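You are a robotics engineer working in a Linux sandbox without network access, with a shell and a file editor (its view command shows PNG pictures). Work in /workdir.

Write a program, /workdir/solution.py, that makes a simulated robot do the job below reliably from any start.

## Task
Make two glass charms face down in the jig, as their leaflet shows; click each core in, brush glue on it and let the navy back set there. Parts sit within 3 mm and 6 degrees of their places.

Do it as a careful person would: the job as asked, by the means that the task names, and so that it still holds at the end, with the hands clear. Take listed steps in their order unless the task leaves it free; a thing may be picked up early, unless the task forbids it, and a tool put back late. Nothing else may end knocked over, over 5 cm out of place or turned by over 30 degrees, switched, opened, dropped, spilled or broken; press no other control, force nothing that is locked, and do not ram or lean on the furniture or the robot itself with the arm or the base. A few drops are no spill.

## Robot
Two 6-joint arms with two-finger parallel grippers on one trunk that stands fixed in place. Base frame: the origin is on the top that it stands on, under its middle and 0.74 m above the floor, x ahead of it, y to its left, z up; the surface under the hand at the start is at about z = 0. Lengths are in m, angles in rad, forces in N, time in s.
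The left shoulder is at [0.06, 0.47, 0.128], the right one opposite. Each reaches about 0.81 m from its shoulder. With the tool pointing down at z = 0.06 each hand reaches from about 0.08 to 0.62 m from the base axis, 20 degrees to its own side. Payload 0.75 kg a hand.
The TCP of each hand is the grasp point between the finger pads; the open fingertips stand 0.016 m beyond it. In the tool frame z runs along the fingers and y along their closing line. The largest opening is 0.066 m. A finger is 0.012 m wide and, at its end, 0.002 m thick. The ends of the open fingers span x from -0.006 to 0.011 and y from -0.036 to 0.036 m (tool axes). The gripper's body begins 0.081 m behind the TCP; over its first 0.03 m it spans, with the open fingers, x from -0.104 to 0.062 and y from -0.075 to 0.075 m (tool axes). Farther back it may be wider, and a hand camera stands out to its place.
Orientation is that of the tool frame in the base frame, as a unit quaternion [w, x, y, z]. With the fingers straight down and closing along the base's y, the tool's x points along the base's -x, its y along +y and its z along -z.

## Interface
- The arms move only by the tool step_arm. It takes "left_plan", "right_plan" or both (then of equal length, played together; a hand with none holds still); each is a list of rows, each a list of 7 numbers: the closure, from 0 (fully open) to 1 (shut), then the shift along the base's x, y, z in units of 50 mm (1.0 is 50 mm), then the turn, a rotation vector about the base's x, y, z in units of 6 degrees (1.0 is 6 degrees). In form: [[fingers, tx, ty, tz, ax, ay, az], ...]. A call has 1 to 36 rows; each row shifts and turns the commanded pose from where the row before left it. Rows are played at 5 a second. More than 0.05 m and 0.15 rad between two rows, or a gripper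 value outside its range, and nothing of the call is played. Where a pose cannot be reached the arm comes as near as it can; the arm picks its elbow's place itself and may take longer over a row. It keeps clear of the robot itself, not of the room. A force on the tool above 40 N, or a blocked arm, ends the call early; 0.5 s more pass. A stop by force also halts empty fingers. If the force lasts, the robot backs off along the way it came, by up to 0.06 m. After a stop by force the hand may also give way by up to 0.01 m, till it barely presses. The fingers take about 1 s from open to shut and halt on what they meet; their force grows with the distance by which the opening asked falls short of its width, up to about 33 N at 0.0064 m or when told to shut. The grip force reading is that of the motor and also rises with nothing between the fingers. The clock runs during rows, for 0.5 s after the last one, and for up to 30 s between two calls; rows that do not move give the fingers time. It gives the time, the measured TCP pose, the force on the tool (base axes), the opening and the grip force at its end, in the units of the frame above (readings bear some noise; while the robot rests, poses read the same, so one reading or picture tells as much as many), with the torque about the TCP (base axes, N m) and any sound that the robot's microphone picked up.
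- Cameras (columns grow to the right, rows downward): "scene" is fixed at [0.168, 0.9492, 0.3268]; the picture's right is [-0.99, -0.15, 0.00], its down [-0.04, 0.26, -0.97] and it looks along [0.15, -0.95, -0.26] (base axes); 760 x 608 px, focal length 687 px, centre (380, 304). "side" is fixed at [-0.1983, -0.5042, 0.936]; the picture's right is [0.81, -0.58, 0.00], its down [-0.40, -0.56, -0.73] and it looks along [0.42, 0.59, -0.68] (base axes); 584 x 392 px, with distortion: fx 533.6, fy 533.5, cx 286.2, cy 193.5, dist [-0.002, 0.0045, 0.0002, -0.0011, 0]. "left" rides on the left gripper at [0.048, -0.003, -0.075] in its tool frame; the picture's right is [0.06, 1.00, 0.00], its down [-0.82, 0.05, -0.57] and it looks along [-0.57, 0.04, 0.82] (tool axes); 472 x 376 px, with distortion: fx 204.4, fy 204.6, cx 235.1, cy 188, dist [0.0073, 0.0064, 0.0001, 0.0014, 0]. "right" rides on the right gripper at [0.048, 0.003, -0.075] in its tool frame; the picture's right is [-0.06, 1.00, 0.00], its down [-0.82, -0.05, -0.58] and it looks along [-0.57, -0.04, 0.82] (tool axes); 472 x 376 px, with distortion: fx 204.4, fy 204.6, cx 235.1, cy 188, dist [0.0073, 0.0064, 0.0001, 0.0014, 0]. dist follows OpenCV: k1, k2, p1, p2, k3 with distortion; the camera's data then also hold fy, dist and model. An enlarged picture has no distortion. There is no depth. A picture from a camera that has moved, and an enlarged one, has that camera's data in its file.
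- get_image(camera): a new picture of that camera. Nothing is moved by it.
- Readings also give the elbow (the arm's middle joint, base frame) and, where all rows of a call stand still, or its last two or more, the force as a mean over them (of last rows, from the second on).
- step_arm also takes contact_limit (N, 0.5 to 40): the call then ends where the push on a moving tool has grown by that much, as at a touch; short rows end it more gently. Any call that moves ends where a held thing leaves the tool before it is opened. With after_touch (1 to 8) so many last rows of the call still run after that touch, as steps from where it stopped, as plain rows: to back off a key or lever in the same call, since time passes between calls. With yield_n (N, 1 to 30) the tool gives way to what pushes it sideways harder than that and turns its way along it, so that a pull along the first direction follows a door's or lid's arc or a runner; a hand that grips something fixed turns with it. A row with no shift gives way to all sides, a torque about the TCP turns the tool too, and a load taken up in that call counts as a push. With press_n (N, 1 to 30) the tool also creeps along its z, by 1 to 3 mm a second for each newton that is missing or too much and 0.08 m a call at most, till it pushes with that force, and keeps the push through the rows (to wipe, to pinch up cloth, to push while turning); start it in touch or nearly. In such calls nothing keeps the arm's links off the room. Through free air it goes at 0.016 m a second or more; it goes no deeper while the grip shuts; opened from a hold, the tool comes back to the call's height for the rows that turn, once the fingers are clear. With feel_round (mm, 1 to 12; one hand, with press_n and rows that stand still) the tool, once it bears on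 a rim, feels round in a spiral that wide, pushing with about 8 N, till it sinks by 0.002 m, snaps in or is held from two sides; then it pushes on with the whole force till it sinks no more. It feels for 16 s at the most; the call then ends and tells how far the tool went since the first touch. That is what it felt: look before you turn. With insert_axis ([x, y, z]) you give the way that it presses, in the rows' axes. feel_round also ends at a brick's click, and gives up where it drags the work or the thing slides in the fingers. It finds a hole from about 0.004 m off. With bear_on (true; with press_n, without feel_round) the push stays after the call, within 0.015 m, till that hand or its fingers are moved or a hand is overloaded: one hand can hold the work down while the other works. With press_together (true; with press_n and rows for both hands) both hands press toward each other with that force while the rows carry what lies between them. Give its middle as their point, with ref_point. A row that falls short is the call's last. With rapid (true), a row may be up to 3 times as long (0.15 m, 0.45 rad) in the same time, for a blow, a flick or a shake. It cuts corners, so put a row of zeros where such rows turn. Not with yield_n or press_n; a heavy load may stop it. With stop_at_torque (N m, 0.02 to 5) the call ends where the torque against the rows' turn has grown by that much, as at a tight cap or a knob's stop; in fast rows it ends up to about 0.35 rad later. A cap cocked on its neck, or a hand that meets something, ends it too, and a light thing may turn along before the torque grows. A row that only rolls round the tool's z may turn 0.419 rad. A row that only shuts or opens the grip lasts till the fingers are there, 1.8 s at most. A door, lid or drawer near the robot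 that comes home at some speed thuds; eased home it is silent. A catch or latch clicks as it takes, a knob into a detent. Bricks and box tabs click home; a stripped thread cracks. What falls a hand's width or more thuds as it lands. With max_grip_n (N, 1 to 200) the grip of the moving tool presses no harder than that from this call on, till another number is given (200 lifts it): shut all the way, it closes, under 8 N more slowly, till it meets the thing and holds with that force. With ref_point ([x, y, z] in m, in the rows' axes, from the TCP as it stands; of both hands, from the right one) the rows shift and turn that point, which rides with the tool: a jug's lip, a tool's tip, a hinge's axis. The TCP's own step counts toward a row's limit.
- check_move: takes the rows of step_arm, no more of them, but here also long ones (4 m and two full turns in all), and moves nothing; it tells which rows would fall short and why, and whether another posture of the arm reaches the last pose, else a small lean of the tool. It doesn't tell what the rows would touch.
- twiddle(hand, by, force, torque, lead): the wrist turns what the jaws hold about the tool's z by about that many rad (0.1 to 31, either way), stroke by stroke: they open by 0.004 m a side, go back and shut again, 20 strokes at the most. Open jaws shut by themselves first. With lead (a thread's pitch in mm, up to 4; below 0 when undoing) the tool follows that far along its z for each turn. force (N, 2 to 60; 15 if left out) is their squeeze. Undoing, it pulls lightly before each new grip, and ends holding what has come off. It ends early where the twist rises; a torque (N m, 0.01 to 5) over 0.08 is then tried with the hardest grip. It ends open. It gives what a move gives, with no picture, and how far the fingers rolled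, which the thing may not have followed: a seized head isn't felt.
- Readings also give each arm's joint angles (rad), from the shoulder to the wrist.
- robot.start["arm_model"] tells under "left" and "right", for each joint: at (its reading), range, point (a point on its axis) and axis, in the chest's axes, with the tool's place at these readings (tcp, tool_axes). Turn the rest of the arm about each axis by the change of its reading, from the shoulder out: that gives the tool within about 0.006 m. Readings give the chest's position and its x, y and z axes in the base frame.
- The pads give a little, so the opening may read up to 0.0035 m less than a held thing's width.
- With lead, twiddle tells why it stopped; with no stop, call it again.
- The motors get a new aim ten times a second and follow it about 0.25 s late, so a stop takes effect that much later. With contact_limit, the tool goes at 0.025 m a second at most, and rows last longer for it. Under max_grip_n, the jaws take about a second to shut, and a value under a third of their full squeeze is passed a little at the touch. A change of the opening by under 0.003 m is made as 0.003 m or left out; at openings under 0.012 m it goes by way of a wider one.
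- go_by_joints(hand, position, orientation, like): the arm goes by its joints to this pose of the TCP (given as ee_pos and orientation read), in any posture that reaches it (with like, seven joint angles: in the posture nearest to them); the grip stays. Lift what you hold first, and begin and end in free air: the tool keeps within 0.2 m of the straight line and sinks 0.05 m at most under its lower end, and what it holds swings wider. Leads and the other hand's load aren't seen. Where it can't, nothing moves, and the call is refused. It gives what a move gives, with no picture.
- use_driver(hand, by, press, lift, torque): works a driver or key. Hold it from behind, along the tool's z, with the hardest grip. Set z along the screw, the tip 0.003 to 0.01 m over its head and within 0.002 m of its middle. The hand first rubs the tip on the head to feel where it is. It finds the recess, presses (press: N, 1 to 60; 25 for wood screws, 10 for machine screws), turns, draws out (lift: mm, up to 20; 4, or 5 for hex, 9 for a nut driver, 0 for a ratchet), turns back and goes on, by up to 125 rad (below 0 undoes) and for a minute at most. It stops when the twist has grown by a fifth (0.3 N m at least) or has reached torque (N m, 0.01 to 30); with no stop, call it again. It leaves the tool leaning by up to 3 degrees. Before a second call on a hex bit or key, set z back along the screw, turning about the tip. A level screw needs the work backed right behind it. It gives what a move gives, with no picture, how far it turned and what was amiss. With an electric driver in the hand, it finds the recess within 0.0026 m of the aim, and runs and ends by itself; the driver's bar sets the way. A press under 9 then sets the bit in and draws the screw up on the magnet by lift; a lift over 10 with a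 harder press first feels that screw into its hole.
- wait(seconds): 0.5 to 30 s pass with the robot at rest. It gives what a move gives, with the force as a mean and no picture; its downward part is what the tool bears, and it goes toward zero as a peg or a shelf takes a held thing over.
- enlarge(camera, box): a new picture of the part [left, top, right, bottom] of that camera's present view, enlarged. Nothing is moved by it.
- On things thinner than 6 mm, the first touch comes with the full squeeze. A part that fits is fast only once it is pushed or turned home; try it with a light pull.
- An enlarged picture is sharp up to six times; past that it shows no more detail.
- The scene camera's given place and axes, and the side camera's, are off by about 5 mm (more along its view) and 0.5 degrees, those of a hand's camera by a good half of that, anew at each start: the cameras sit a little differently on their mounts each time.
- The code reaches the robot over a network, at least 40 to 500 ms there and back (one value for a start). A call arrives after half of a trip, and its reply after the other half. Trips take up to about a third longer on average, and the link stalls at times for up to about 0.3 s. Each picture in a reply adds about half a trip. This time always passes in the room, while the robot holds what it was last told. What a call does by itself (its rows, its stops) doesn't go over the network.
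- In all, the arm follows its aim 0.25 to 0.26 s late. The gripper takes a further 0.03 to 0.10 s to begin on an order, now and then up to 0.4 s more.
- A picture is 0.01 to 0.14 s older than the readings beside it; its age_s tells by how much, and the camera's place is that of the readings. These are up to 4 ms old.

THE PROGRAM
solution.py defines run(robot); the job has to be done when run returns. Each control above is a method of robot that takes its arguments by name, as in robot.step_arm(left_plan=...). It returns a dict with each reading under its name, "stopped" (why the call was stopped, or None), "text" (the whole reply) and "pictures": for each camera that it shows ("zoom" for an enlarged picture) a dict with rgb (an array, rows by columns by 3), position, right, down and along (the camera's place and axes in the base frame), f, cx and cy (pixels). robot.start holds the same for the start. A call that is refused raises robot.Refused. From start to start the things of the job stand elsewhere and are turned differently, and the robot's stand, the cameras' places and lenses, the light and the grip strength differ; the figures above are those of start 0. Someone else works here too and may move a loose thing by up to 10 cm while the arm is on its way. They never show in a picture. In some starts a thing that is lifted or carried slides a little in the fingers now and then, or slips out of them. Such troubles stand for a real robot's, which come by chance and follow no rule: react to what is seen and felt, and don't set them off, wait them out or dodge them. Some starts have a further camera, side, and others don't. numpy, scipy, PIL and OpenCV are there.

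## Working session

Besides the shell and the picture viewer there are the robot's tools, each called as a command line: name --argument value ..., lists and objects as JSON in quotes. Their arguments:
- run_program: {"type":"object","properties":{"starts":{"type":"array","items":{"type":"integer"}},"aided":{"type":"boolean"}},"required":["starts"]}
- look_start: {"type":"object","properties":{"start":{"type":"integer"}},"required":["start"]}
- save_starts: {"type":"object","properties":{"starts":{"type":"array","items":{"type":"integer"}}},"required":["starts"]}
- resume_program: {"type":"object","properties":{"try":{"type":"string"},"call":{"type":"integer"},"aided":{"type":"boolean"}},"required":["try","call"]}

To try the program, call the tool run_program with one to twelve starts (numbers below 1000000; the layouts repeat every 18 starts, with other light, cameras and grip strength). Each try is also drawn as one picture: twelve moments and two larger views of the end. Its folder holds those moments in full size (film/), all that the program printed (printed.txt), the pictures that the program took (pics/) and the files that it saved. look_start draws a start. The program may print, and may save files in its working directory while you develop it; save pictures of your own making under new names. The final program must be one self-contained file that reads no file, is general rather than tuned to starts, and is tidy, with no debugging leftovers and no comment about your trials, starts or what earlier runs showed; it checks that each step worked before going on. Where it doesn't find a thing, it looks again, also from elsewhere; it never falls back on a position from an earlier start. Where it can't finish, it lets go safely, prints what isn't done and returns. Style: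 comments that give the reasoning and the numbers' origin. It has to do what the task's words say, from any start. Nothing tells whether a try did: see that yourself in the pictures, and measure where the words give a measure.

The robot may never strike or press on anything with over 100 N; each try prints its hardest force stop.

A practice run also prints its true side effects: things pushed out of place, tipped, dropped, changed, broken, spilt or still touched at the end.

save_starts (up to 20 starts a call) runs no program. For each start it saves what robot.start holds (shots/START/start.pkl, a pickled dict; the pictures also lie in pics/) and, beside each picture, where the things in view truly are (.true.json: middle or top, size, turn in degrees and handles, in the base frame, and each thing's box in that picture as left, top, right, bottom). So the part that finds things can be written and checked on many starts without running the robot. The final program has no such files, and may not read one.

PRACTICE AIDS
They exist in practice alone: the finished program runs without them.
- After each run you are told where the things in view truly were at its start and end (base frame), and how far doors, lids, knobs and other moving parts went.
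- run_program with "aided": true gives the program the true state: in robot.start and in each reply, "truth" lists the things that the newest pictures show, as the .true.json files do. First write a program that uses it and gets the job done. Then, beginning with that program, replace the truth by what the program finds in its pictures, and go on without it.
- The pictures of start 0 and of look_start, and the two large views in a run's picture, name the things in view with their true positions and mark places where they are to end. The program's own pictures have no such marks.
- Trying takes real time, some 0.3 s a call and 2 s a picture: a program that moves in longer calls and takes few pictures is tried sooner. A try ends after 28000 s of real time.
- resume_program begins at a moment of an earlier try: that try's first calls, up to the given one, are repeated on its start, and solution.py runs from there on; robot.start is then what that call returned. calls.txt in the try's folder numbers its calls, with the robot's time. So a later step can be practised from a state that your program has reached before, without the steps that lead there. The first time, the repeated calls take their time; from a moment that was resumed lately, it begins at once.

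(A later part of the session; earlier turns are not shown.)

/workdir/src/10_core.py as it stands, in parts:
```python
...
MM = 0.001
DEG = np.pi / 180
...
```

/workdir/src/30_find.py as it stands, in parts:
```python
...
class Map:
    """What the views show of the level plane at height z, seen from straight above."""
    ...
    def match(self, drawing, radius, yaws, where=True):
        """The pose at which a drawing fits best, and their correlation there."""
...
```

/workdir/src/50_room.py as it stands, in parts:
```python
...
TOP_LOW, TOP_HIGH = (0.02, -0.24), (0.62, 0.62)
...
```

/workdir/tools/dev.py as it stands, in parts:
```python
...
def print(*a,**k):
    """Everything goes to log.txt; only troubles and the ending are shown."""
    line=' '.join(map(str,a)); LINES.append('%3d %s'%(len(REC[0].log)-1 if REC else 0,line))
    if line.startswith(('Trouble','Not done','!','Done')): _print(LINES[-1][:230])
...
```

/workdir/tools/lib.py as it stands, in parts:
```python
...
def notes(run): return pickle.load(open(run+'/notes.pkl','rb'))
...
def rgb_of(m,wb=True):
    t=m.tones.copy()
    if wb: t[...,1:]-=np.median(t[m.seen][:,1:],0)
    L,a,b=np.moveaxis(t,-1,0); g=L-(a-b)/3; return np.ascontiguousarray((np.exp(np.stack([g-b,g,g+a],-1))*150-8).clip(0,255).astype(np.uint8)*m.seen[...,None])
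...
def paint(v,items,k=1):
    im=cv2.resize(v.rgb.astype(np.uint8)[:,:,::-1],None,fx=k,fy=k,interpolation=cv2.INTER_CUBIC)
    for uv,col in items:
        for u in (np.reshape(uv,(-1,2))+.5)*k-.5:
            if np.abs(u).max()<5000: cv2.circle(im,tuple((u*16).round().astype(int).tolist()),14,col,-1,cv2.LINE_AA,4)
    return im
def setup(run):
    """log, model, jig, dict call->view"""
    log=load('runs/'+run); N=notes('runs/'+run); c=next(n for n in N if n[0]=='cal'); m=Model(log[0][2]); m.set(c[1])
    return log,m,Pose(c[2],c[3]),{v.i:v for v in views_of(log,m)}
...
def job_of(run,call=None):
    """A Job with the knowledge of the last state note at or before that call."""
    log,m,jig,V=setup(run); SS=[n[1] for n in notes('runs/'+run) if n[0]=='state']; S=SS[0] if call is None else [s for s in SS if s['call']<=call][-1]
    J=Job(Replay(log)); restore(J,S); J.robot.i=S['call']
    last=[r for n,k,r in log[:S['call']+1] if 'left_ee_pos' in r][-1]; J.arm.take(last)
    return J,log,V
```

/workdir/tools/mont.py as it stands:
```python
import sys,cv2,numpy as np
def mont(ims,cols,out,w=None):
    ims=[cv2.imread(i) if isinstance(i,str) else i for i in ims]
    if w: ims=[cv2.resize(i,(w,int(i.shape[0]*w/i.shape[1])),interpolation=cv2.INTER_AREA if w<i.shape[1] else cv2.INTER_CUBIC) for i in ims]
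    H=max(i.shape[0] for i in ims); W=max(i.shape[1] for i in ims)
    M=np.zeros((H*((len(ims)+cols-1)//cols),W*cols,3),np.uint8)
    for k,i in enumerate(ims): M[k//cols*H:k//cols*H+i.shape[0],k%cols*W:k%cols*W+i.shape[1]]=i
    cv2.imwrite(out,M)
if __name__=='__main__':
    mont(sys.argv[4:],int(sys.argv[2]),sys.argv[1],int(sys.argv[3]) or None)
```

run_program --starts '[30,31,32,33,34,35,36,37,38,39,40,41]' --aided true

```text
start 30: the program ran to its end; ended at 1262 s after 411 calls; force stops 0; side effects: none; picture: runs/060_start30/film.png
truly, at the start (base frame, m): brass bezel middle [0.375, 0.475, 0.004], turned 80.0 degrees; glass cabochon middle [0.253, 0.374, 0.018], turned -84.0 degrees; picture disc middle [0.34, 0.313, 0.019], turned -84.0 degrees; navy card back middle [0.412, 0.321, 0.019], turned -84.0 degrees; brass bezel middle [0.152, -0.032, 0.004], turned 145.0 degrees; glass cabochon middle [0.253, -0.093, 0.018], turned -91.0 degrees; picture disc middle [0.334, -0.024, 0.019], turned -91.0 degrees; navy card back middle [0.406, -0.024, 0.019], turned -91.0 degrees; inked core middle [0.333, 0.383, 0.02], turned -84.0 degrees; inked core middle [0.333, -0.094, 0.02], turned -91.0 degrees; album page middle [0.375, -0.463, 0.017], turned -90.0 degrees; album page middle [0.375, -0.551, 0.017], turned -90.0 degrees; album front cover middle [0.375, -0.375, 0.018], turned -90.0 degrees; album leaflet middle [0.559, -0.375, 0.133], turned -90.0 degrees; page board middle [0.375, -0.375, 0.008], turned -90.0 degrees; sample charm middle [0.406, 0.391, 0.014], turned -84.0 degrees
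truly, at the end (base frame, m): brass bezel middle [0.294, 0.2, 0.024], turned -91.0 degrees; glass cabochon middle [0.284, 0.2, 0.02], turned -92.0 degrees; picture disc middle [0.284, 0.2, 0.024], turned -91.0 degrees; navy card back middle [0.284, 0.2, 0.028], turned -92.0 degrees; brass bezel middle [0.294, 0.12, 0.024], turned -92.0 degrees; glass cabochon middle [0.284, 0.121, 0.02], turned -90.0 degrees; picture disc middle [0.284, 0.121, 0.024], turned -91.0 degrees; navy card back middle [0.285, 0.121, 0.028], turned -88.0 degrees; inked core middle [0.284, 0.2, 0.026], turned -92.0 degrees; inked core middle [0.284, 0.12, 0.026], turned -90.0 degrees; album page middle [0.375, -0.463, 0.017], turned -90.0 degrees; album page middle [0.375, -0.551, 0.017], turned -90.0 degrees; album front cover middle [0.375, -0.375, 0.018], turned -90.0 degrees; album leaflet middle [0.559, -0.375, 0.133], turned -90.0 degrees; page board middle [0.375, -0.375, 0.008], turned -90.0 degrees; nut board middle [0.245, -0.525, 0.004], turned -90.0 degrees
 94 Trouble: the right bezel lies askew.
411 Done: both charms are made.
411 ! time 1169

start 31: the program ran to its end; ended at 1117 s after 405 calls; force stops 0; side effects: none; picture: runs/060_start31/film.png
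truly, at the start (base frame, m): brass bezel middle [0.141, 0.134, 0.004], turned -50.0 degrees; glass cabochon middle [0.241, 0.447, 0.018], turned -100.0 degrees; picture disc middle [0.308, 0.364, 0.019], turned -100.0 degrees; navy card back middle [0.379, 0.352, 0.019], turned -100.0 degrees; brass bezel middle [0.389, 0.154, 0.004], turned 173.0 degrees; glass cabochon middle [0.125, -0.07, 0.018], turned -90.0 degrees; picture disc middle [0.206, -0.001, 0.019], turned -90.0 degrees; navy card back middle [0.278, -0.002, 0.019], turned -90.0 degrees; inked core middle [0.32, 0.433, 0.02], turned -100.0 degrees; inked core middle [0.205, -0.071, 0.02], turned -90.0 degrees; album page middle [0.375, -0.463, 0.017], turned -90.0 degrees; album page middle [0.375, -0.551, 0.017], turned -90.0 degrees; album front cover middle [0.375, -0.375, 0.018], turned -90.0 degrees; album leaflet middle [0.559, -0.375, 0.133], turned -90.0 degrees; page board middle [0.375, -0.375, 0.008], turned -90.0 degrees; nut board middle [0.245, -0.525, 0.004], turned -90.0 degrees
truly, at the end (base frame, m): brass bezel middle [0.294, 0.121, 0.024], turned -88.0 degrees; glass cabochon middle [0.284, 0.201, 0.02], turned -92.0 degrees; picture disc middle [0.284, 0.2, 0.024], turned -93.0 degrees; navy card back middle [0.284, 0.201, 0.028], turned -91.0 degrees; brass bezel middle [0.294, 0.2, 0.024], turned -90.0 degrees; glass cabochon middle [0.285, 0.121, 0.02], turned -91.0 degrees; picture disc middle [0.284, 0.121, 0.024], turned -91.0 degrees; navy card back middle [0.285, 0.121, 0.028], turned -89.0 degrees; inked core middle [0.285, 0.2, 0.026], turned -91.0 degrees; inked core middle [0.285, 0.121, 0.026], turned -90.0 degrees; album page middle [0.375, -0.463, 0.017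], turned -90.0 degrees; album page middle [0.375, -0.551, 0.017], turned -90.0 degrees; album front cover middle [0.375, -0.375, 0.018], turned -90.0 degrees; album leaflet middle [0.559, -0.375, 0.133], turned -90.0 degrees; page board middle [0.375, -0.375, 0.008], turned -90.0 degrees; nut board middle [0.245, -0.525, 0.004], turned -90.0 degrees
 76 Trouble: the right bezel isn't where it was.
405 Done: both charms are made.
405 ! time 1025

start 32: the program ran to its end; ended at 1220 s after 419 calls; force stops 0; side effects: none; picture: runs/060_start32/film.png
truly, at the start (base frame, m): brass bezel middle [0.2, 0.145, 0.004], turned -145.0 degrees; glass cabochon middle [0.161, 0.36, 0.018], turned -78.0 degrees; picture disc middle [0.254, 0.309, 0.019], turned -78.0 degrees; navy card back middle [0.325, 0.324, 0.019], turned -78.0 degrees; brass bezel middle [0.375, 0.203, 0.004], turned 178.0 degrees; glass cabochon middle [0.208, -0.086, 0.018], turned -86.0 degrees; picture disc middle [0.283, -0.011, 0.019], turned -86.0 degrees; navy card back middle [0.355, -0.006, 0.019], turned -86.0 degrees; inked core middle [0.24, 0.377, 0.02], turned -78.0 degrees; inked core middle [0.288, -0.081, 0.02], turned -86.0 degrees; album page middle [0.375, -0.463, 0.017], turned -90.0 degrees; album page middle [0.375, -0.551, 0.017], turned -90.0 degrees; album front cover middle [0.375, -0.375, 0.018], turned -90.0 degrees; album leaflet middle [0.559, -0.375, 0.133], turned -90.0 degrees; page board middle [0.375, -0.375, 0.008], turned -90.0 degrees; nut board middle [0.245, -0.525, 0.004], turned -90.0 degrees
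truly, at the end (base frame, m): brass bezel middle [0.294, 0.121, 0.024], turned -88.0 degrees; glass cabochon middle [0.285, 0.2, 0.02], turned -94.0 degrees; picture disc middle [0.286, 0.2, 0.024], turned -91.0 degrees; navy card back middle [0.285, 0.2, 0.028], turned -91.0 degrees; brass bezel middle [0.295, 0.2, 0.024], turned -91.0 degrees; glass cabochon middle [0.285, 0.12, 0.02], turned -90.0 degrees; picture disc middle [0.285, 0.12, 0.024], turned -96.0 degrees; navy card back middle [0.284, 0.12, 0.028], turned -89.0 degrees; inked core middle [0.285, 0.2, 0.026], turned -91.0 degrees; inked core middle [0.285, 0.12, 0.026], turned -89.0 degrees; album page middle [0.375, -0.463, 0.017], turned -90.0 degrees; album page middle [0.375, -0.551, 0.017], turned -90.0 degrees; album front cover middle [0.375, -0.375, 0.018], turned -90.0 degrees; album leaflet middle [0.559, -0.375, 0.133], turned -90.0 degrees; page board middle [0.375, -0.375, 0.008], turned -90.0 degrees; left layer board middle [0.242, 0.342, 0.009], turned -78.0 degrees
191 Trouble: the held thing has left the fingers.
419 Done: both charms are made.
419 ! time 1128

start 33: the program ran to its end; ended at 62 s after 38 calls; force stops 0; side effects: none; picture: runs/060_start33/film.png
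truly, at the start (base frame, m): brass bezel middle [0.417, 0.176, 0.004], turned 149.0 degrees; glass cabochon middle [0.22, 0.432, 0.018], turned -110.0 degrees; picture disc middle [0.27, 0.339, 0.019], turned -110.0 degrees; navy card back middle [0.338, 0.314, 0.019], turned -110.0 degrees; brass bezel middle [0.148, 0.194, 0.004], turned -136.0 degrees; glass cabochon middle [0.228, -0.063, 0.018], turned -100.0 degrees; picture disc middle [0.319, -0.008, 0.019], turned -100.0 degrees; navy card back middle [0.39, -0.02, 0.019], turned -100.0 degrees; inked core middle [0.295, 0.404, 0.02], turned -110.0 degrees; inked core middle [0.307, -0.077, 0.02], turned -100.0 degrees; album page middle [0.375, -0.463, 0.017], turned -90.0 degrees; album page middle [0.375, -0.551, 0.017], turned -90.0 degrees; album front cover middle [0.375, -0.375, 0.018], turned -90.0 degrees; album leaflet middle [0.559, -0.375, 0.133], turned -90.0 degrees; page board middle [0.375, -0.375, 0.008], turned -90.0 degrees; sample charm middle [0.364, 0.379, 0.014], turned -110.0 degrees
truly, at the end (base frame, m): brass bezel middle [0.417, 0.176, 0.004], turned 149.0 degrees; glass cabochon middle [0.22, 0.432, 0.018], turned -110.0 degrees; picture disc middle [0.27, 0.339, 0.019], turned -110.0 degrees; navy card back middle [0.338, 0.314, 0.019], turned -110.0 degrees; brass bezel middle [0.148, 0.194, 0.004], turned -136.0 degrees; glass cabochon middle [0.228, -0.063, 0.018], turned -100.0 degrees; picture disc middle [0.319, -0.008, 0.019], turned -100.0 degrees; navy card back middle [0.39, -0.02, 0.019], turned -100.0 degrees; inked core middle [0.295, 0.404, 0.02], turned -110.0 degrees; inked core middle [0.307, -0.077, 0.02], turned -100.0 degrees; album page middle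 [0.375, -0.463, 0.017], turned -90.0 degrees; left layer board middle [0.278, 0.373, 0.009], turned -110.0 degrees; album page middle [0.375, -0.551, 0.017], turned -90.0 degrees; album front cover middle [0.375, -0.375, 0.018], turned -90.0 degrees; sample charm middle [0.364, 0.379, 0.014], turned -110.0 degrees; album leaflet middle [0.559, -0.375, 0.133], turned -90.0 degrees
 38 ! , in find_bezels
    where &= np.linalg.norm(plan.points - found[-1].p, axis=-1) > 30 * MM
                                          ^^^^^^^^^^^
AttributeError: 'NoneType' object has no attribute 'p'

start 34: the program ran to its end; ended at 1578 s after 565 calls; force stops 0; side effects: none; picture: runs/060_start34/film.png
truly, at the start (base frame, m): brass bezel middle [0.233, 0.377, 0.012], turned 33.0 degrees; glass cabochon middle [0.208, 0.458, 0.018], turned -102.0 degrees; picture disc middle [0.272, 0.373, 0.019], turned -102.0 degrees; navy card back middle [0.343, 0.359, 0.019], turned -102.0 degrees; brass bezel middle [0.392, 0.03, 0.009], turned -95.0 degrees; glass cabochon middle [0.25, -0.094, 0.018], turned -87.0 degrees; picture disc middle [0.327, -0.021, 0.019], turned -87.0 degrees; navy card back middle [0.399, -0.017, 0.019], turned -87.0 degrees; inked core middle [0.287, 0.442, 0.02], turned -102.0 degrees; inked core middle [0.33, -0.091, 0.02], turned -87.0 degrees; album page middle [0.375, -0.463, 0.017], turned -90.0 degrees; album page middle [0.375, -0.551, 0.017], turned -90.0 degrees; album front cover middle [0.375, -0.375, 0.018], turned -90.0 degrees; album leaflet middle [0.559, -0.375, 0.133], turned -90.0 degrees; page board middle [0.375, -0.375, 0.008], turned -90.0 degrees; nut board middle [0.245, -0.525, 0.004], turned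 -90.0 degrees
truly, at the end (base frame, m): brass bezel middle [0.294, 0.2, 0.024], turned -90.0 degrees; glass cabochon middle [0.285, 0.2, 0.02], turned -88.0 degrees; picture disc middle [0.285, 0.2, 0.024], turned -85.0 degrees; navy card back middle [0.284, 0.2, 0.028], turned -90.0 degrees; brass bezel middle [0.294, 0.119, 0.024], turned -90.0 degrees; glass cabochon middle [0.285, 0.119, 0.02], turned -90.0 degrees; picture disc middle [0.285, 0.12, 0.024], turned -90.0 degrees; navy card back middle [0.285, 0.12, 0.028], turned -89.0 degrees; inked core middle [0.285, 0.2, 0.026], turned -91.0 degrees; inked core middle [0.285, 0.12, 0.026], turned -90.0 degrees; album page middle [0.375, -0.463, 0.017], turned -90.0 degrees; album page middle [0.375, -0.551, 0.017], turned -90.0 degrees; album front cover middle [0.375, -0.375, 0.018], turned -90.0 degrees; album leaflet middle [0.559, -0.375, 0.133], turned -90.0 degrees; page board middle [0.375, -0.375, 0.008], turned -90.0 degrees; nut board middle [0.245, -0.525, 0.004], turned -90.0 degrees
188 Trouble: the held thing has left the fingers.
193 Trouble: the left picture isn't in the bezel.
223 Trouble: the fingers didn't close on the picture.
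565 Done: both charms are made.
565 ! time 1485

start 35: the program ran to its end; ended at 1234 s after 407 calls; force stops 0; side effects: none; picture: runs/060_start35/film.png
truly, at the start (base frame, m): brass bezel middle [0.403, 0.135, 0.004], turned -157.0 degrees; glass cabochon middle [0.208, 0.437, 0.018], turned -81.0 degrees; picture disc middle [0.298, 0.381, 0.019], turned -81.0 degrees; navy card back middle [0.369, 0.393, 0.019], turned -81.0 degrees; brass bezel middle [0.118, 0.194, 0.004], turned 43.0 degrees; glass cabochon middle [0.268, -0.091, 0.018], turned -88.0 degrees; picture disc middle [0.345, -0.018, 0.019], turned -88.0 degrees; navy card back middle [0.417, -0.016, 0.019], turned -88.0 degrees; inked core middle [0.287, 0.45, 0.02], turned -81.0 degrees; inked core middle [0.348, -0.088, 0.02], turned -88.0 degrees; album page middle [0.375, -0.463, 0.017], turned -90.0 degrees; album page middle [0.375, -0.551, 0.017], turned -90.0 degrees; album front cover middle [0.375, -0.375, 0.018], turned -90.0 degrees; album leaflet middle [0.559, -0.375, 0.133], turned -90.0 degrees; page board middle [0.375, -0.375, 0.008], turned -90.0 degrees; nut board middle [0.245, -0.525, 0.004], turned -90.0 degrees
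truly, at the end (base frame, m): brass bezel middle [0.294, 0.119, 0.024], turned -91.0 degrees; glass cabochon middle [0.284, 0.2, 0.02], turned -90.0 degrees; picture disc middle [0.285, 0.199, 0.024], turned -93.0 degrees; navy card back middle [0.285, 0.2, 0.028], turned -92.0 degrees; brass bezel middle [0.294, 0.2, 0.024], turned -90.0 degrees; glass cabochon middle [0.285, 0.119, 0.02], turned -85.0 degrees; picture disc middle [0.285, 0.119, 0.024], turned -91.0 degrees; navy card back middle [0.285, 0.119, 0.028], turned -89.0 degrees; inked core middle [0.285, 0.2, 0.026], turned -92.0 degrees; inked core middle [0.285, 0.119, 0.026], turned -90.0 degrees; album page middle [0.375, -0.463, 0.017], turned -90.0 degrees; album page middle [0.375, -0.551, 0.017], turned -90.0 degrees; album front cover middle [0.375, -0.375, 0.018], turned -90.0 degrees; album leaflet middle [0.559, -0.375, 0.133], turned -90.0 degrees; page board middle [0.375, -0.375, 0.008], turned -90.0 degrees; nut board middle [0.245, -0.525, 0.004], turned -90.0 degrees
149 Trouble: the hand doesn't come to rest at its place.
407 Done: both charms are made.
407 ! time 1142

start 36: the program ran to its end; ended at 365 s after 152 calls; force stops 0; side effects: none; picture: runs/060_start36/film.png
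truly, at the start (base frame, m): brass bezel middle [0.447, 0.153, 0.004], turned 99.0 degrees; glass cabochon middle [0.224, 0.382, 0.018], turned -82.0 degrees; picture disc middle [0.313, 0.324, 0.019], turned -82.0 degrees; navy card back middle [0.384, 0.333, 0.019], turned -82.0 degrees; brass bezel middle [0.192, 0.097, 0.004], turned 159.0 degrees; glass cabochon middle [0.33, -0.083, 0.018], turned -93.0 degrees; picture disc middle [0.413, -0.017, 0.019], turned -93.0 degrees; navy card back middle [0.485, -0.02, 0.019], turned -93.0 degrees; inked core middle [0.303, 0.393, 0.02], turned -82.0 degrees; inked core middle [0.41, -0.087, 0.02], turned -93.0 degrees; album page middle [0.425, -0.463, 0.017], turned -90.0 degrees; album page middle [0.425, -0.551, 0.017], turned -90.0 degrees; album front cover middle [0.425, -0.375, 0.018], turned -90.0 degrees; page board middle [0.425, -0.375, 0.008], turned -90.0 degrees; nut board middle [0.295, -0.525, 0.004], turned -90.0 degrees; album back cover middle [0.285, -0.375, 0.012], turned -90.0 degrees
truly, at the end (base frame, m): brass bezel middle [0.345, 0.2, 0.024], turned -90.0 degrees; glass cabochon middle [0.335, 0.2, 0.02], turned -89.0 degrees; picture disc middle [0.313, 0.324, 0.019], turned -82.0 degrees; navy card back middle [0.384, 0.333, 0.019], turned -82.0 degrees; brass bezel middle [0.345, 0.12, 0.024], turned -90.0 degrees; glass cabochon middle [0.338, 0.117, 0.023], turned -100.0 degrees; picture disc middle [0.413, -0.017, 0.019], turned -93.0 degrees; navy card back middle [0.485, -0.02, 0.019], turned -93.0 degrees; inked core middle [0.303, 0.393, 0.02], turned -82.0 degrees; inked core middle [0.41, -0.087, 0.02], turned -93.0 degrees; album page middle [0.425, -0.463, 0.017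], turned -90.0 degrees; album page middle [0.425, -0.551, 0.017], turned -90.0 degrees; album front cover middle [0.425, -0.375, 0.018], turned -90.0 degrees; page board middle [0.425, -0.375, 0.008], turned -90.0 degrees; nut board middle [0.295, -0.525, 0.004], turned -90.0 degrees; album back cover middle [0.285, -0.375, 0.012], turned -90.0 degrees
150 Not done, because the right glass is wedged in its bezel: laying the right glass, laying the left picture, laying the right picture, laying the left core, clicking the left core in, laying the right core, clicking the right co
152 ! time 365

start 37: the program ran to its end; ended at 1507 s after 586 calls; force stops 0; side effects: none; picture: runs/060_start37/film.png
truly, at the start (base frame, m): brass bezel middle [0.409, 0.14, 0.004], turned -16.0 degrees; glass cabochon middle [0.272, 0.449, 0.018], turned -118.0 degrees; picture disc middle [0.31, 0.35, 0.019], turned -118.0 degrees; navy card back middle [0.374, 0.316, 0.019], turned -118.0 degrees; brass bezel middle [0.167, -0.104, 0.004], turned -29.0 degrees; glass cabochon middle [0.283, -0.077, 0.018], turned -89.0 degrees; picture disc middle [0.361, -0.005, 0.019], turned -89.0 degrees; navy card back middle [0.433, -0.004, 0.019], turned -89.0 degrees; inked core middle [0.343, 0.411, 0.02], turned -118.0 degrees; inked core middle [0.363, -0.075, 0.02], turned -89.0 degrees; album page middle [0.375, -0.463, 0.017], turned -90.0 degrees; album page middle [0.375, -0.551, 0.017], turned -90.0 degrees; album front cover middle [0.375, -0.375, 0.018], turned -90.0 degrees; album leaflet middle [0.559, -0.375, 0.133], turned -90.0 degrees; page board middle [0.375, -0.375, 0.008], turned -90.0 degrees; nut board middle [0.245, -0.525, 0.004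], turned -90.0 degrees
truly, at the end (base frame, m): brass bezel middle [0.295, 0.2, 0.024], turned -92.0 degrees; glass cabochon middle [0.285, 0.2, 0.02], turned -95.0 degrees; picture disc middle [0.286, 0.201, 0.024], turned -96.0 degrees; navy card back middle [0.285, 0.2, 0.028], turned -90.0 degrees; brass bezel middle [0.294, 0.12, 0.024], turned -91.0 degrees; glass cabochon middle [0.285, 0.12, 0.02], turned -85.0 degrees; picture disc middle [0.284, 0.12, 0.024], turned -91.0 degrees; navy card back middle [0.285, 0.121, 0.028], turned -89.0 degrees; inked core middle [0.285, 0.2, 0.026], turned -90.0 degrees; inked core middle [0.284, 0.12, 0.026], turned -90.0 degrees; album page middle [0.375, -0.463, 0.017], turned -90.0 degrees; album page middle [0.375, -0.551, 0.017], turned -90.0 degrees; album front cover middle [0.375, -0.375, 0.018], turned -90.0 degrees; album leaflet middle [0.559, -0.375, 0.133], turned -90.0 degrees; page board middle [0.375, -0.375, 0.008], turned -90.0 degrees; nut board middle [0.245, -0.525, 0.004], turned -90.0 degrees
243 Trouble: the held thing has left the fingers.
247 Trouble: the right core isn't in the bezel.
273 Trouble: the right core isn't where it was.
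414 Trouble: the held thing has left the fingers.
418 Trouble: the left back isn't in the bezel.
586 Done: both charms are made.
586 ! time 1415

start 38: the program ran to its end; ended at 1318 s after 460 calls; force stops 0; side effects: none; picture: runs/060_start38/film.png
truly, at the start (base frame, m): brass bezel middle [0.177, 0.315, 0.006], turned 99.0 degrees; glass cabochon middle [0.215, 0.418, 0.018], turned -83.0 degrees; picture disc middle [0.304, 0.359, 0.019], turned -83.0 degrees; navy card back middle [0.375, 0.368, 0.019], turned -83.0 degrees; brass bezel middle [0.2, 0.001, 0.004], turned 162.0 degrees; glass cabochon middle [0.304, -0.028, 0.018], turned -93.0 degrees; picture disc middle [0.387, 0.038, 0.019], turned -93.0 degrees; navy card back middle [0.459, 0.035, 0.019], turned -93.0 degrees; inked core middle [0.295, 0.428, 0.02], turned -83.0 degrees; inked core middle [0.384, -0.032, 0.02], turned -93.0 degrees; album page middle [0.425, -0.501, 0.017], turned -90.0 degrees; album page middle [0.425, -0.413, 0.017], turned -90.0 degrees; nut board middle [0.295, -0.475, 0.004], turned -90.0 degrees; album front cover middle [0.425, -0.325, 0.018], turned -90.0 degrees; sample charm middle [0.368, 0.438, 0.014], turned -83.0 degrees; page board middle [0.425, -0.325, 0.008], turned -90.0 degrees
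truly, at the end (base frame, m): brass bezel middle [0.343, 0.25, 0.024], turned -90.0 degrees; glass cabochon middle [0.334, 0.25, 0.02], turned -90.0 degrees; picture disc middle [0.334, 0.25, 0.024], turned -90.0 degrees; navy card back middle [0.334, 0.25, 0.028], turned -90.0 degrees; brass bezel middle [0.344, 0.17, 0.024], turned -91.0 degrees; glass cabochon middle [0.334, 0.17, 0.02], turned -91.0 degrees; picture disc middle [0.334, 0.17, 0.024], turned -72.0 degrees; navy card back middle [0.334, 0.17, 0.028], turned -90.0 degrees; inked core middle [0.334, 0.25, 0.026], turned -90.0 degrees; inked core middle [0.334, 0.17, 0.026], turned -91.0 degrees; album page middle [0.425, -0.501, 0.017], turned -90.0 degrees; album page middle [0.425, -0.413, 0.017], turned -90.0 degrees; nut board middle [0.295, -0.475, 0.004], turned -90.0 degrees; left layer board middle [0.294, 0.393, 0.009], turned -83.0 degrees; album front cover middle [0.425, -0.325, 0.018], turned -90.0 degrees; page board middle [0.425, -0.325, 0.008], turned -90.0 degrees
181 Trouble: the held thing has left the fingers.
185 Trouble: the right picture isn't in the bezel.
460 Done: both charms are made.
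460 ! time 1226

start 39: the program ran to its end; ended at 1077 s after 387 calls; force stops 0; side effects: none; picture: runs/060_start39/film.png
truly, at the start (base frame, m): brass bezel middle [0.108, 0.164, 0.004], turned -178.0 degrees; glass cabochon middle [0.207, 0.392, 0.018], turned -69.0 degrees; picture disc middle [0.307, 0.355, 0.019], turned -69.0 degrees; navy card back middle [0.374, 0.381, 0.019], turned -69.0 degrees; brass bezel middle [0.411, 0.147, 0.004], turned -1.0 degrees; glass cabochon middle [0.235, -0.088, 0.018], turned -74.0 degrees; picture disc middle [0.293, 0.002, 0.019], turned -74.0 degrees; navy card back middle [0.362, 0.021, 0.019], turned -74.0 degrees; inked core middle [0.281, 0.421, 0.02], turned -69.0 degrees; inked core middle [0.312, -0.066, 0.02], turned -74.0 degrees; album page middle [0.375, -0.463, 0.017], turned -90.0 degrees; album page middle [0.375, -0.551, 0.017], turned -90.0 degrees; album front cover middle [0.375, -0.375, 0.018], turned -90.0 degrees; album leaflet middle [0.559, -0.375, 0.133], turned -90.0 degrees; page board middle [0.375, -0.375, 0.008], turned -90.0 degrees; nut board middle [0.245, -0.525, 0.004], turned -90.0 degrees
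truly, at the end (base frame, m): brass bezel middle [0.294, 0.201, 0.024], turned -90.0 degrees; glass cabochon middle [0.285, 0.201, 0.02], turned -94.0 degrees; picture disc middle [0.285, 0.201, 0.024], turned -91.0 degrees; navy card back middle [0.284, 0.201, 0.028], turned -91.0 degrees; brass bezel middle [0.294, 0.12, 0.024], turned -91.0 degrees; glass cabochon middle [0.285, 0.12, 0.02], turned -90.0 degrees; picture disc middle [0.285, 0.12, 0.024], turned -91.0 degrees; navy card back middle [0.285, 0.121, 0.028], turned -88.0 degrees; inked core middle [0.285, 0.201, 0.026], turned -95.0 degrees; inked core middle [0.285, 0.12, 0.026], turned -90.0 degrees; album page middle [0.375, -0.463, 0.017], turned -90.0 degrees; album page middle [0.375, -0.551, 0.017], turned -90.0 degrees; album front cover middle [0.375, -0.375, 0.018], turned -90.0 degrees; album leaflet middle [0.559, -0.375, 0.133], turned -90.0 degrees; page board middle [0.375, -0.375, 0.008], turned -90.0 degrees; nut board middle [0.245, -0.525, 0.004], turned -90.0 degrees
387 Done: both charms are made.
387 ! time 985

start 40: the program ran to its end; ended at 1149 s after 401 calls; force stops 0; side effects: none; picture: runs/060_start40/film.png
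truly, at the start (base frame, m): brass bezel middle [0.219, 0.258, 0.006], turned 138.0 degrees; glass cabochon middle [0.237, 0.388, 0.018], turned -72.0 degrees; picture disc middle [0.335, 0.345, 0.019], turned -72.0 degrees; navy card back middle [0.403, 0.367, 0.019], turned -72.0 degrees; brass bezel middle [0.441, 0.119, 0.004], turned -45.0 degrees; glass cabochon middle [0.311, -0.063, 0.018], turned -89.0 degrees; picture disc middle [0.39, 0.009, 0.019], turned -89.0 degrees; navy card back middle [0.462, 0.01, 0.019], turned -89.0 degrees; inked core middle [0.314, 0.412, 0.02], turned -72.0 degrees; inked core middle [0.391, -0.061, 0.02], turned -89.0 degrees; album page middle [0.425, -0.463, 0.017], turned -90.0 degrees; album page middle [0.425, -0.551, 0.017], turned -90.0 degrees; album front cover middle [0.425, -0.375, 0.018], turned -90.0 degrees; page board middle [0.425, -0.375, 0.008], turned -90.0 degrees; sample charm middle [0.384, 0.434, 0.014], turned -72.0 degrees; nut board middle [0.295, -0.525, 0.004], turned -90.0 degrees
truly, at the end (base frame, m): brass bezel middle [0.345, 0.2, 0.024], turned -90.0 degrees; glass cabochon middle [0.335, 0.199, 0.02], turned -89.0 degrees; picture disc middle [0.335, 0.199, 0.024], turned -89.0 degrees; navy card back middle [0.335, 0.2, 0.028], turned -89.0 degrees; brass bezel middle [0.344, 0.12, 0.024], turned -91.0 degrees; glass cabochon middle [0.335, 0.12, 0.02], turned -91.0 degrees; picture disc middle [0.335, 0.12, 0.024], turned -91.0 degrees; navy card back middle [0.335, 0.12, 0.028], turned -89.0 degrees; inked core middle [0.335, 0.2, 0.026], turned -90.0 degrees; inked core middle [0.335, 0.12, 0.026], turned -91.0 degrees; album page middle [0.425, -0.463, 0.017], turned -90.0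 degrees; album page middle [0.425, -0.551, 0.017], turned -90.0 degrees; album front cover middle [0.425, -0.375, 0.018], turned -90.0 degrees; page board middle [0.425, -0.375, 0.008], turned -90.0 degrees; nut board middle [0.295, -0.525, 0.004], turned -90.0 degrees; album back cover middle [0.285, -0.375, 0.012], turned -90.0 degrees
165 Trouble: the held thing has left the fingers.
180 Trouble: the left picture didn't lie right.
401 Done: both charms are made.
401 ! time 1058

start 41: the program ran to its end; ended at 1516 s after 526 calls; force stops 0; side effects: none; picture: runs/060_start41/film.png
truly, at the start (base frame, m): brass bezel middle [0.169, 0.304, 0.008], turned 74.0 degrees; glass cabochon middle [0.226, 0.405, 0.018], turned -103.0 degrees; picture disc middle [0.288, 0.319, 0.019], turned -103.0 degrees; navy card back middle [0.358, 0.302, 0.019], turned -103.0 degrees; brass bezel middle [0.387, 0.141, 0.004], turned -44.0 degrees; glass cabochon middle [0.229, -0.065, 0.018], turned -96.0 degrees; picture disc middle [0.316, -0.003, 0.019], turned -96.0 degrees; navy card back middle [0.387, -0.011, 0.019], turned -96.0 degrees; inked core middle [0.304, 0.387, 0.02], turned -103.0 degrees; inked core middle [0.309, -0.073, 0.02], turned -96.0 degrees; album page middle [0.375, -0.463, 0.017], turned -90.0 degrees; album page middle [0.375, -0.551, 0.017], turned -90.0 degrees; album front cover middle [0.375, -0.375, 0.018], turned -90.0 degrees; album leaflet middle [0.559, -0.375, 0.133], turned -90.0 degrees; page board middle [0.375, -0.375, 0.008], turned -90.0 degrees; nut board middle [0.245, -0.525, 0.004], turned -90.0 degrees
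truly, at the end (base frame, m): brass bezel middle [0.294, 0.2, 0.024], turned -88.0 degrees; glass cabochon middle [0.285, 0.2, 0.02], turned -91.0 degrees; picture disc middle [0.285, 0.2, 0.024], turned -73.0 degrees; navy card back middle [0.284, 0.2, 0.028], turned -91.0 degrees; brass bezel middle [0.294, 0.12, 0.024], turned -89.0 degrees; glass cabochon middle [0.284, 0.12, 0.02], turned -89.0 degrees; picture disc middle [0.284, 0.12, 0.024], turned -94.0 degrees; navy card back middle [0.284, 0.12, 0.028], turned -88.0 degrees; inked core middle [0.285, 0.2, 0.026], turned -100.0 degrees; inked core middle [0.284, 0.12, 0.026], turned -84.0 degrees; album page middle [0.375, -0.463, 0.017], turned -90.0 degrees; album page middle [0.375, -0.551, 0.017], turned -90.0 degrees; album front cover middle [0.375, -0.375, 0.018], turned -90.0 degrees; album leaflet middle [0.559, -0.375, 0.133], turned -90.0 degrees; page board middle [0.375, -0.375, 0.008], turned -90.0 degrees; left layer board middle [0.292, 0.353, 0.009], turned -103.0 degrees
 96 Trouble: the right bezel lies askew.
184 Trouble: the held thing has left the fingers.
200 Trouble: the held thing has left the fingers.
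204 Trouble: the left picture isn't in the bezel.
310 Trouble: the held thing has left the fingers.
314 Trouble: the left core isn't in the bezel.
526 Done: both charms are made.
526 ! time 1424
```

```bash
cd /workdir; tail -22 runs/060_start36/log.txt | cut -c1-170; cat > tools/t42.py <<'E'
from lib import *
ims=[]
for run in ('060_start33','060_start30'):
    log,m,jig,V=setup(run); views=[v for v in V.values() if v.kind=='get_image'][:6]
    M=Map(views,0,TOP_LOW,TOP_HIGH,3*MM); p,s=M.match(leaflet_drawing,.201,np.arange(-30,31,2)*DEG); print(run,p.p,p.yaw/DEG,s)
    ims.append(cv2.resize(rgb_of(M)[::-1,::-1],None,fx=3,fy=3))
mont(ims,2,'view/a.png')
E
python tools/t42.py
```

```text
111    nest [-0.09  0.1   0.47] 0.8 [ 0.13 -0.36] 0.95
115    lay [ 0.34 -0.25  0.23]
120    nest [-0.42  0.08  0.9 ] 0.88 [ 0.37 -0.55] 0.81
120    in bezel 0.89 0.89
120    inspect tab 0 0 TRUE bra(345,200 y-90 t0 z28) gla(335,200 y-89 t0 z23)
120    disc at [-0.3  -0.07  0.  ] 0
120    tab 1
124 glass -1 [0.2  0.17 1.36] 0.99 yaw -54 lean 20
128    pick [ 0.6  -0.19  0.09]
134    held [-1.77 -0.37 -0.48] -3.1 0.75
134    nest [-0.3   0.13  0.69] 0.94 [0.74 0.01] 0.89
137    held [-0.95 -0.31 -1.49] -1.1 0.69
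137    nest [-0.02  0.34  0.45] 0.93 [0.63 0.18] 0.89
140    held [-1.36 -0.04 -0.66] -2.3 0.65
140    nest [-0.06  0.33  0.64] 0.99 [0.76 0.05] 0.93
145    lay [ 0.07 -0.11 -0.09]
150    nest [-0.25  0.4   0.78] 0.95 [ 0.32 -0.48] 0.8
150    in bezel 0.34 0.98
150    inspect tab 0 0 TRUE bra(345,120 y-90 t0 z28) gla(338,117 y-100 t24 z37)
150    disc at [ 2.31 -2.19  0.  ] 12
150 Not done, because the right glass is wedged in its bezel: laying the right glass, laying the left picture, laying the right picture, laying the left core, clicking th
152 ! time 365
060_start33 [0.11 0.16 0.  ] 6.0 0.7648354
060_start30 [0.48 0.14 0.  ] 2.0 0.77827084
```

View /workdir/view/a.png

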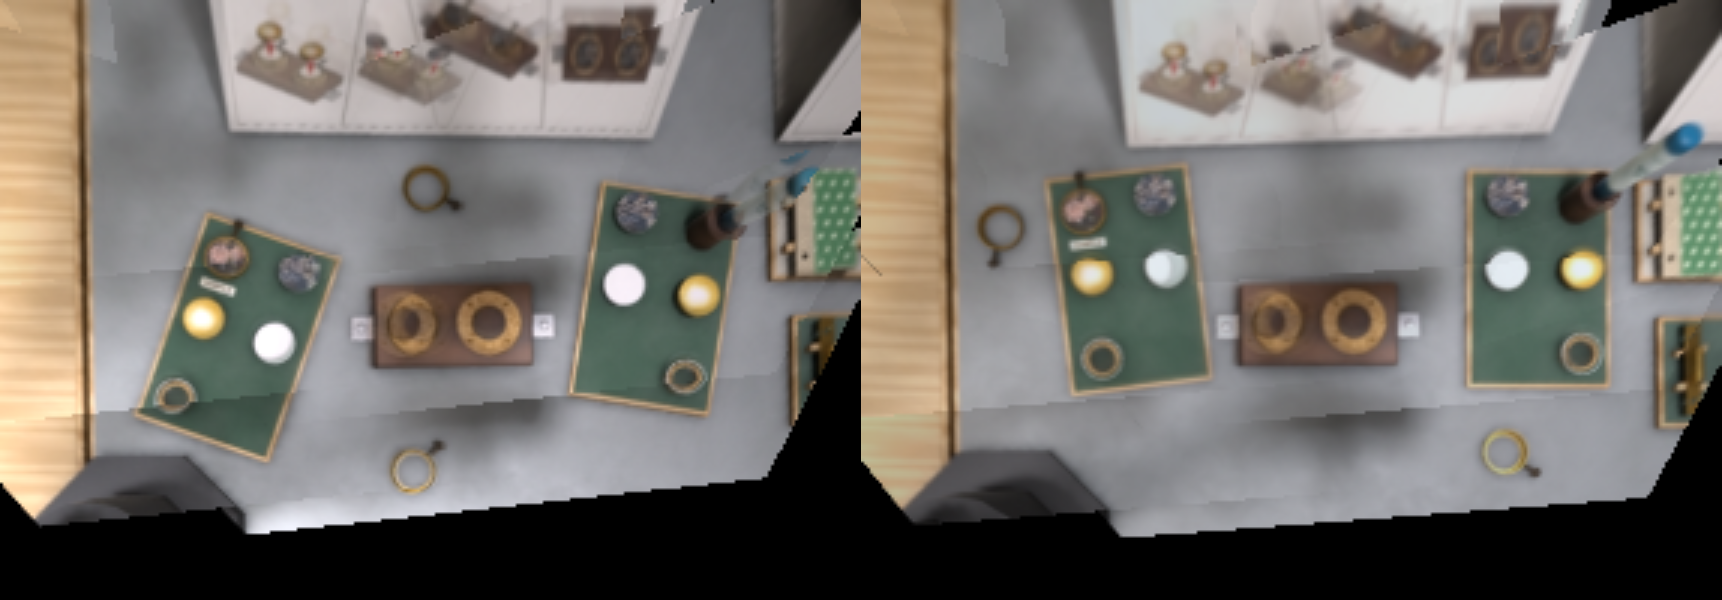

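```bash
cd /workdir && cat > tools/t43.py <<'E'
from lib import *
J,log,V=job_of('060_start36',124); N=notes('runs/060_start36'); ims=[]
for i in (134,137,140):
    v=V[i]; T=[t for t in log[i][2]['truth'] if 'glass' in t['name']]; print(i,[(np.array(t['centre'])*1e3,t['tilt']) for t in T],[(np.array(t['centre'])*1e3) for t in log[i][2]['truth'] if 'bezel' in t['name']])
    n=next(n for n in N if n[0]==i and n[1]=='fits'); uv,ok=n[2][0]; c=uv.mean(0).astype(int)
    im=paint(v,[(uv[ok],(255,0,255)),(uv[~ok],(255,255,0))],3); ims.append(cv2.getRectSubPix(im,(580,520),(c[0]*3.,c[1]*3.)))
for i in (150,):
    ims.append(cv2.getRectSubPix(paint(V[i],[],2),(580,520),(472.,376.)))
mont(ims,2,'view/a.png')
E
python tools/t43.py
```

```text
134 [(array([335., 200.,  20.]), 0), (array([352.,  95.,  67.]), 5)] [array([345., 200.,  24.]), array([345., 120.,  24.])]
137 [(array([335., 200.,  20.]), 0), (array([370., 103.,  63.]), 5)] [array([345., 200.,  24.]), array([345., 120.,  24.])]
140 [(array([335., 200.,  20.]), 0), (array([344.,  85.,  64.]), 4)] [array([345., 200.,  24.]), array([345., 120.,  24.])]
```

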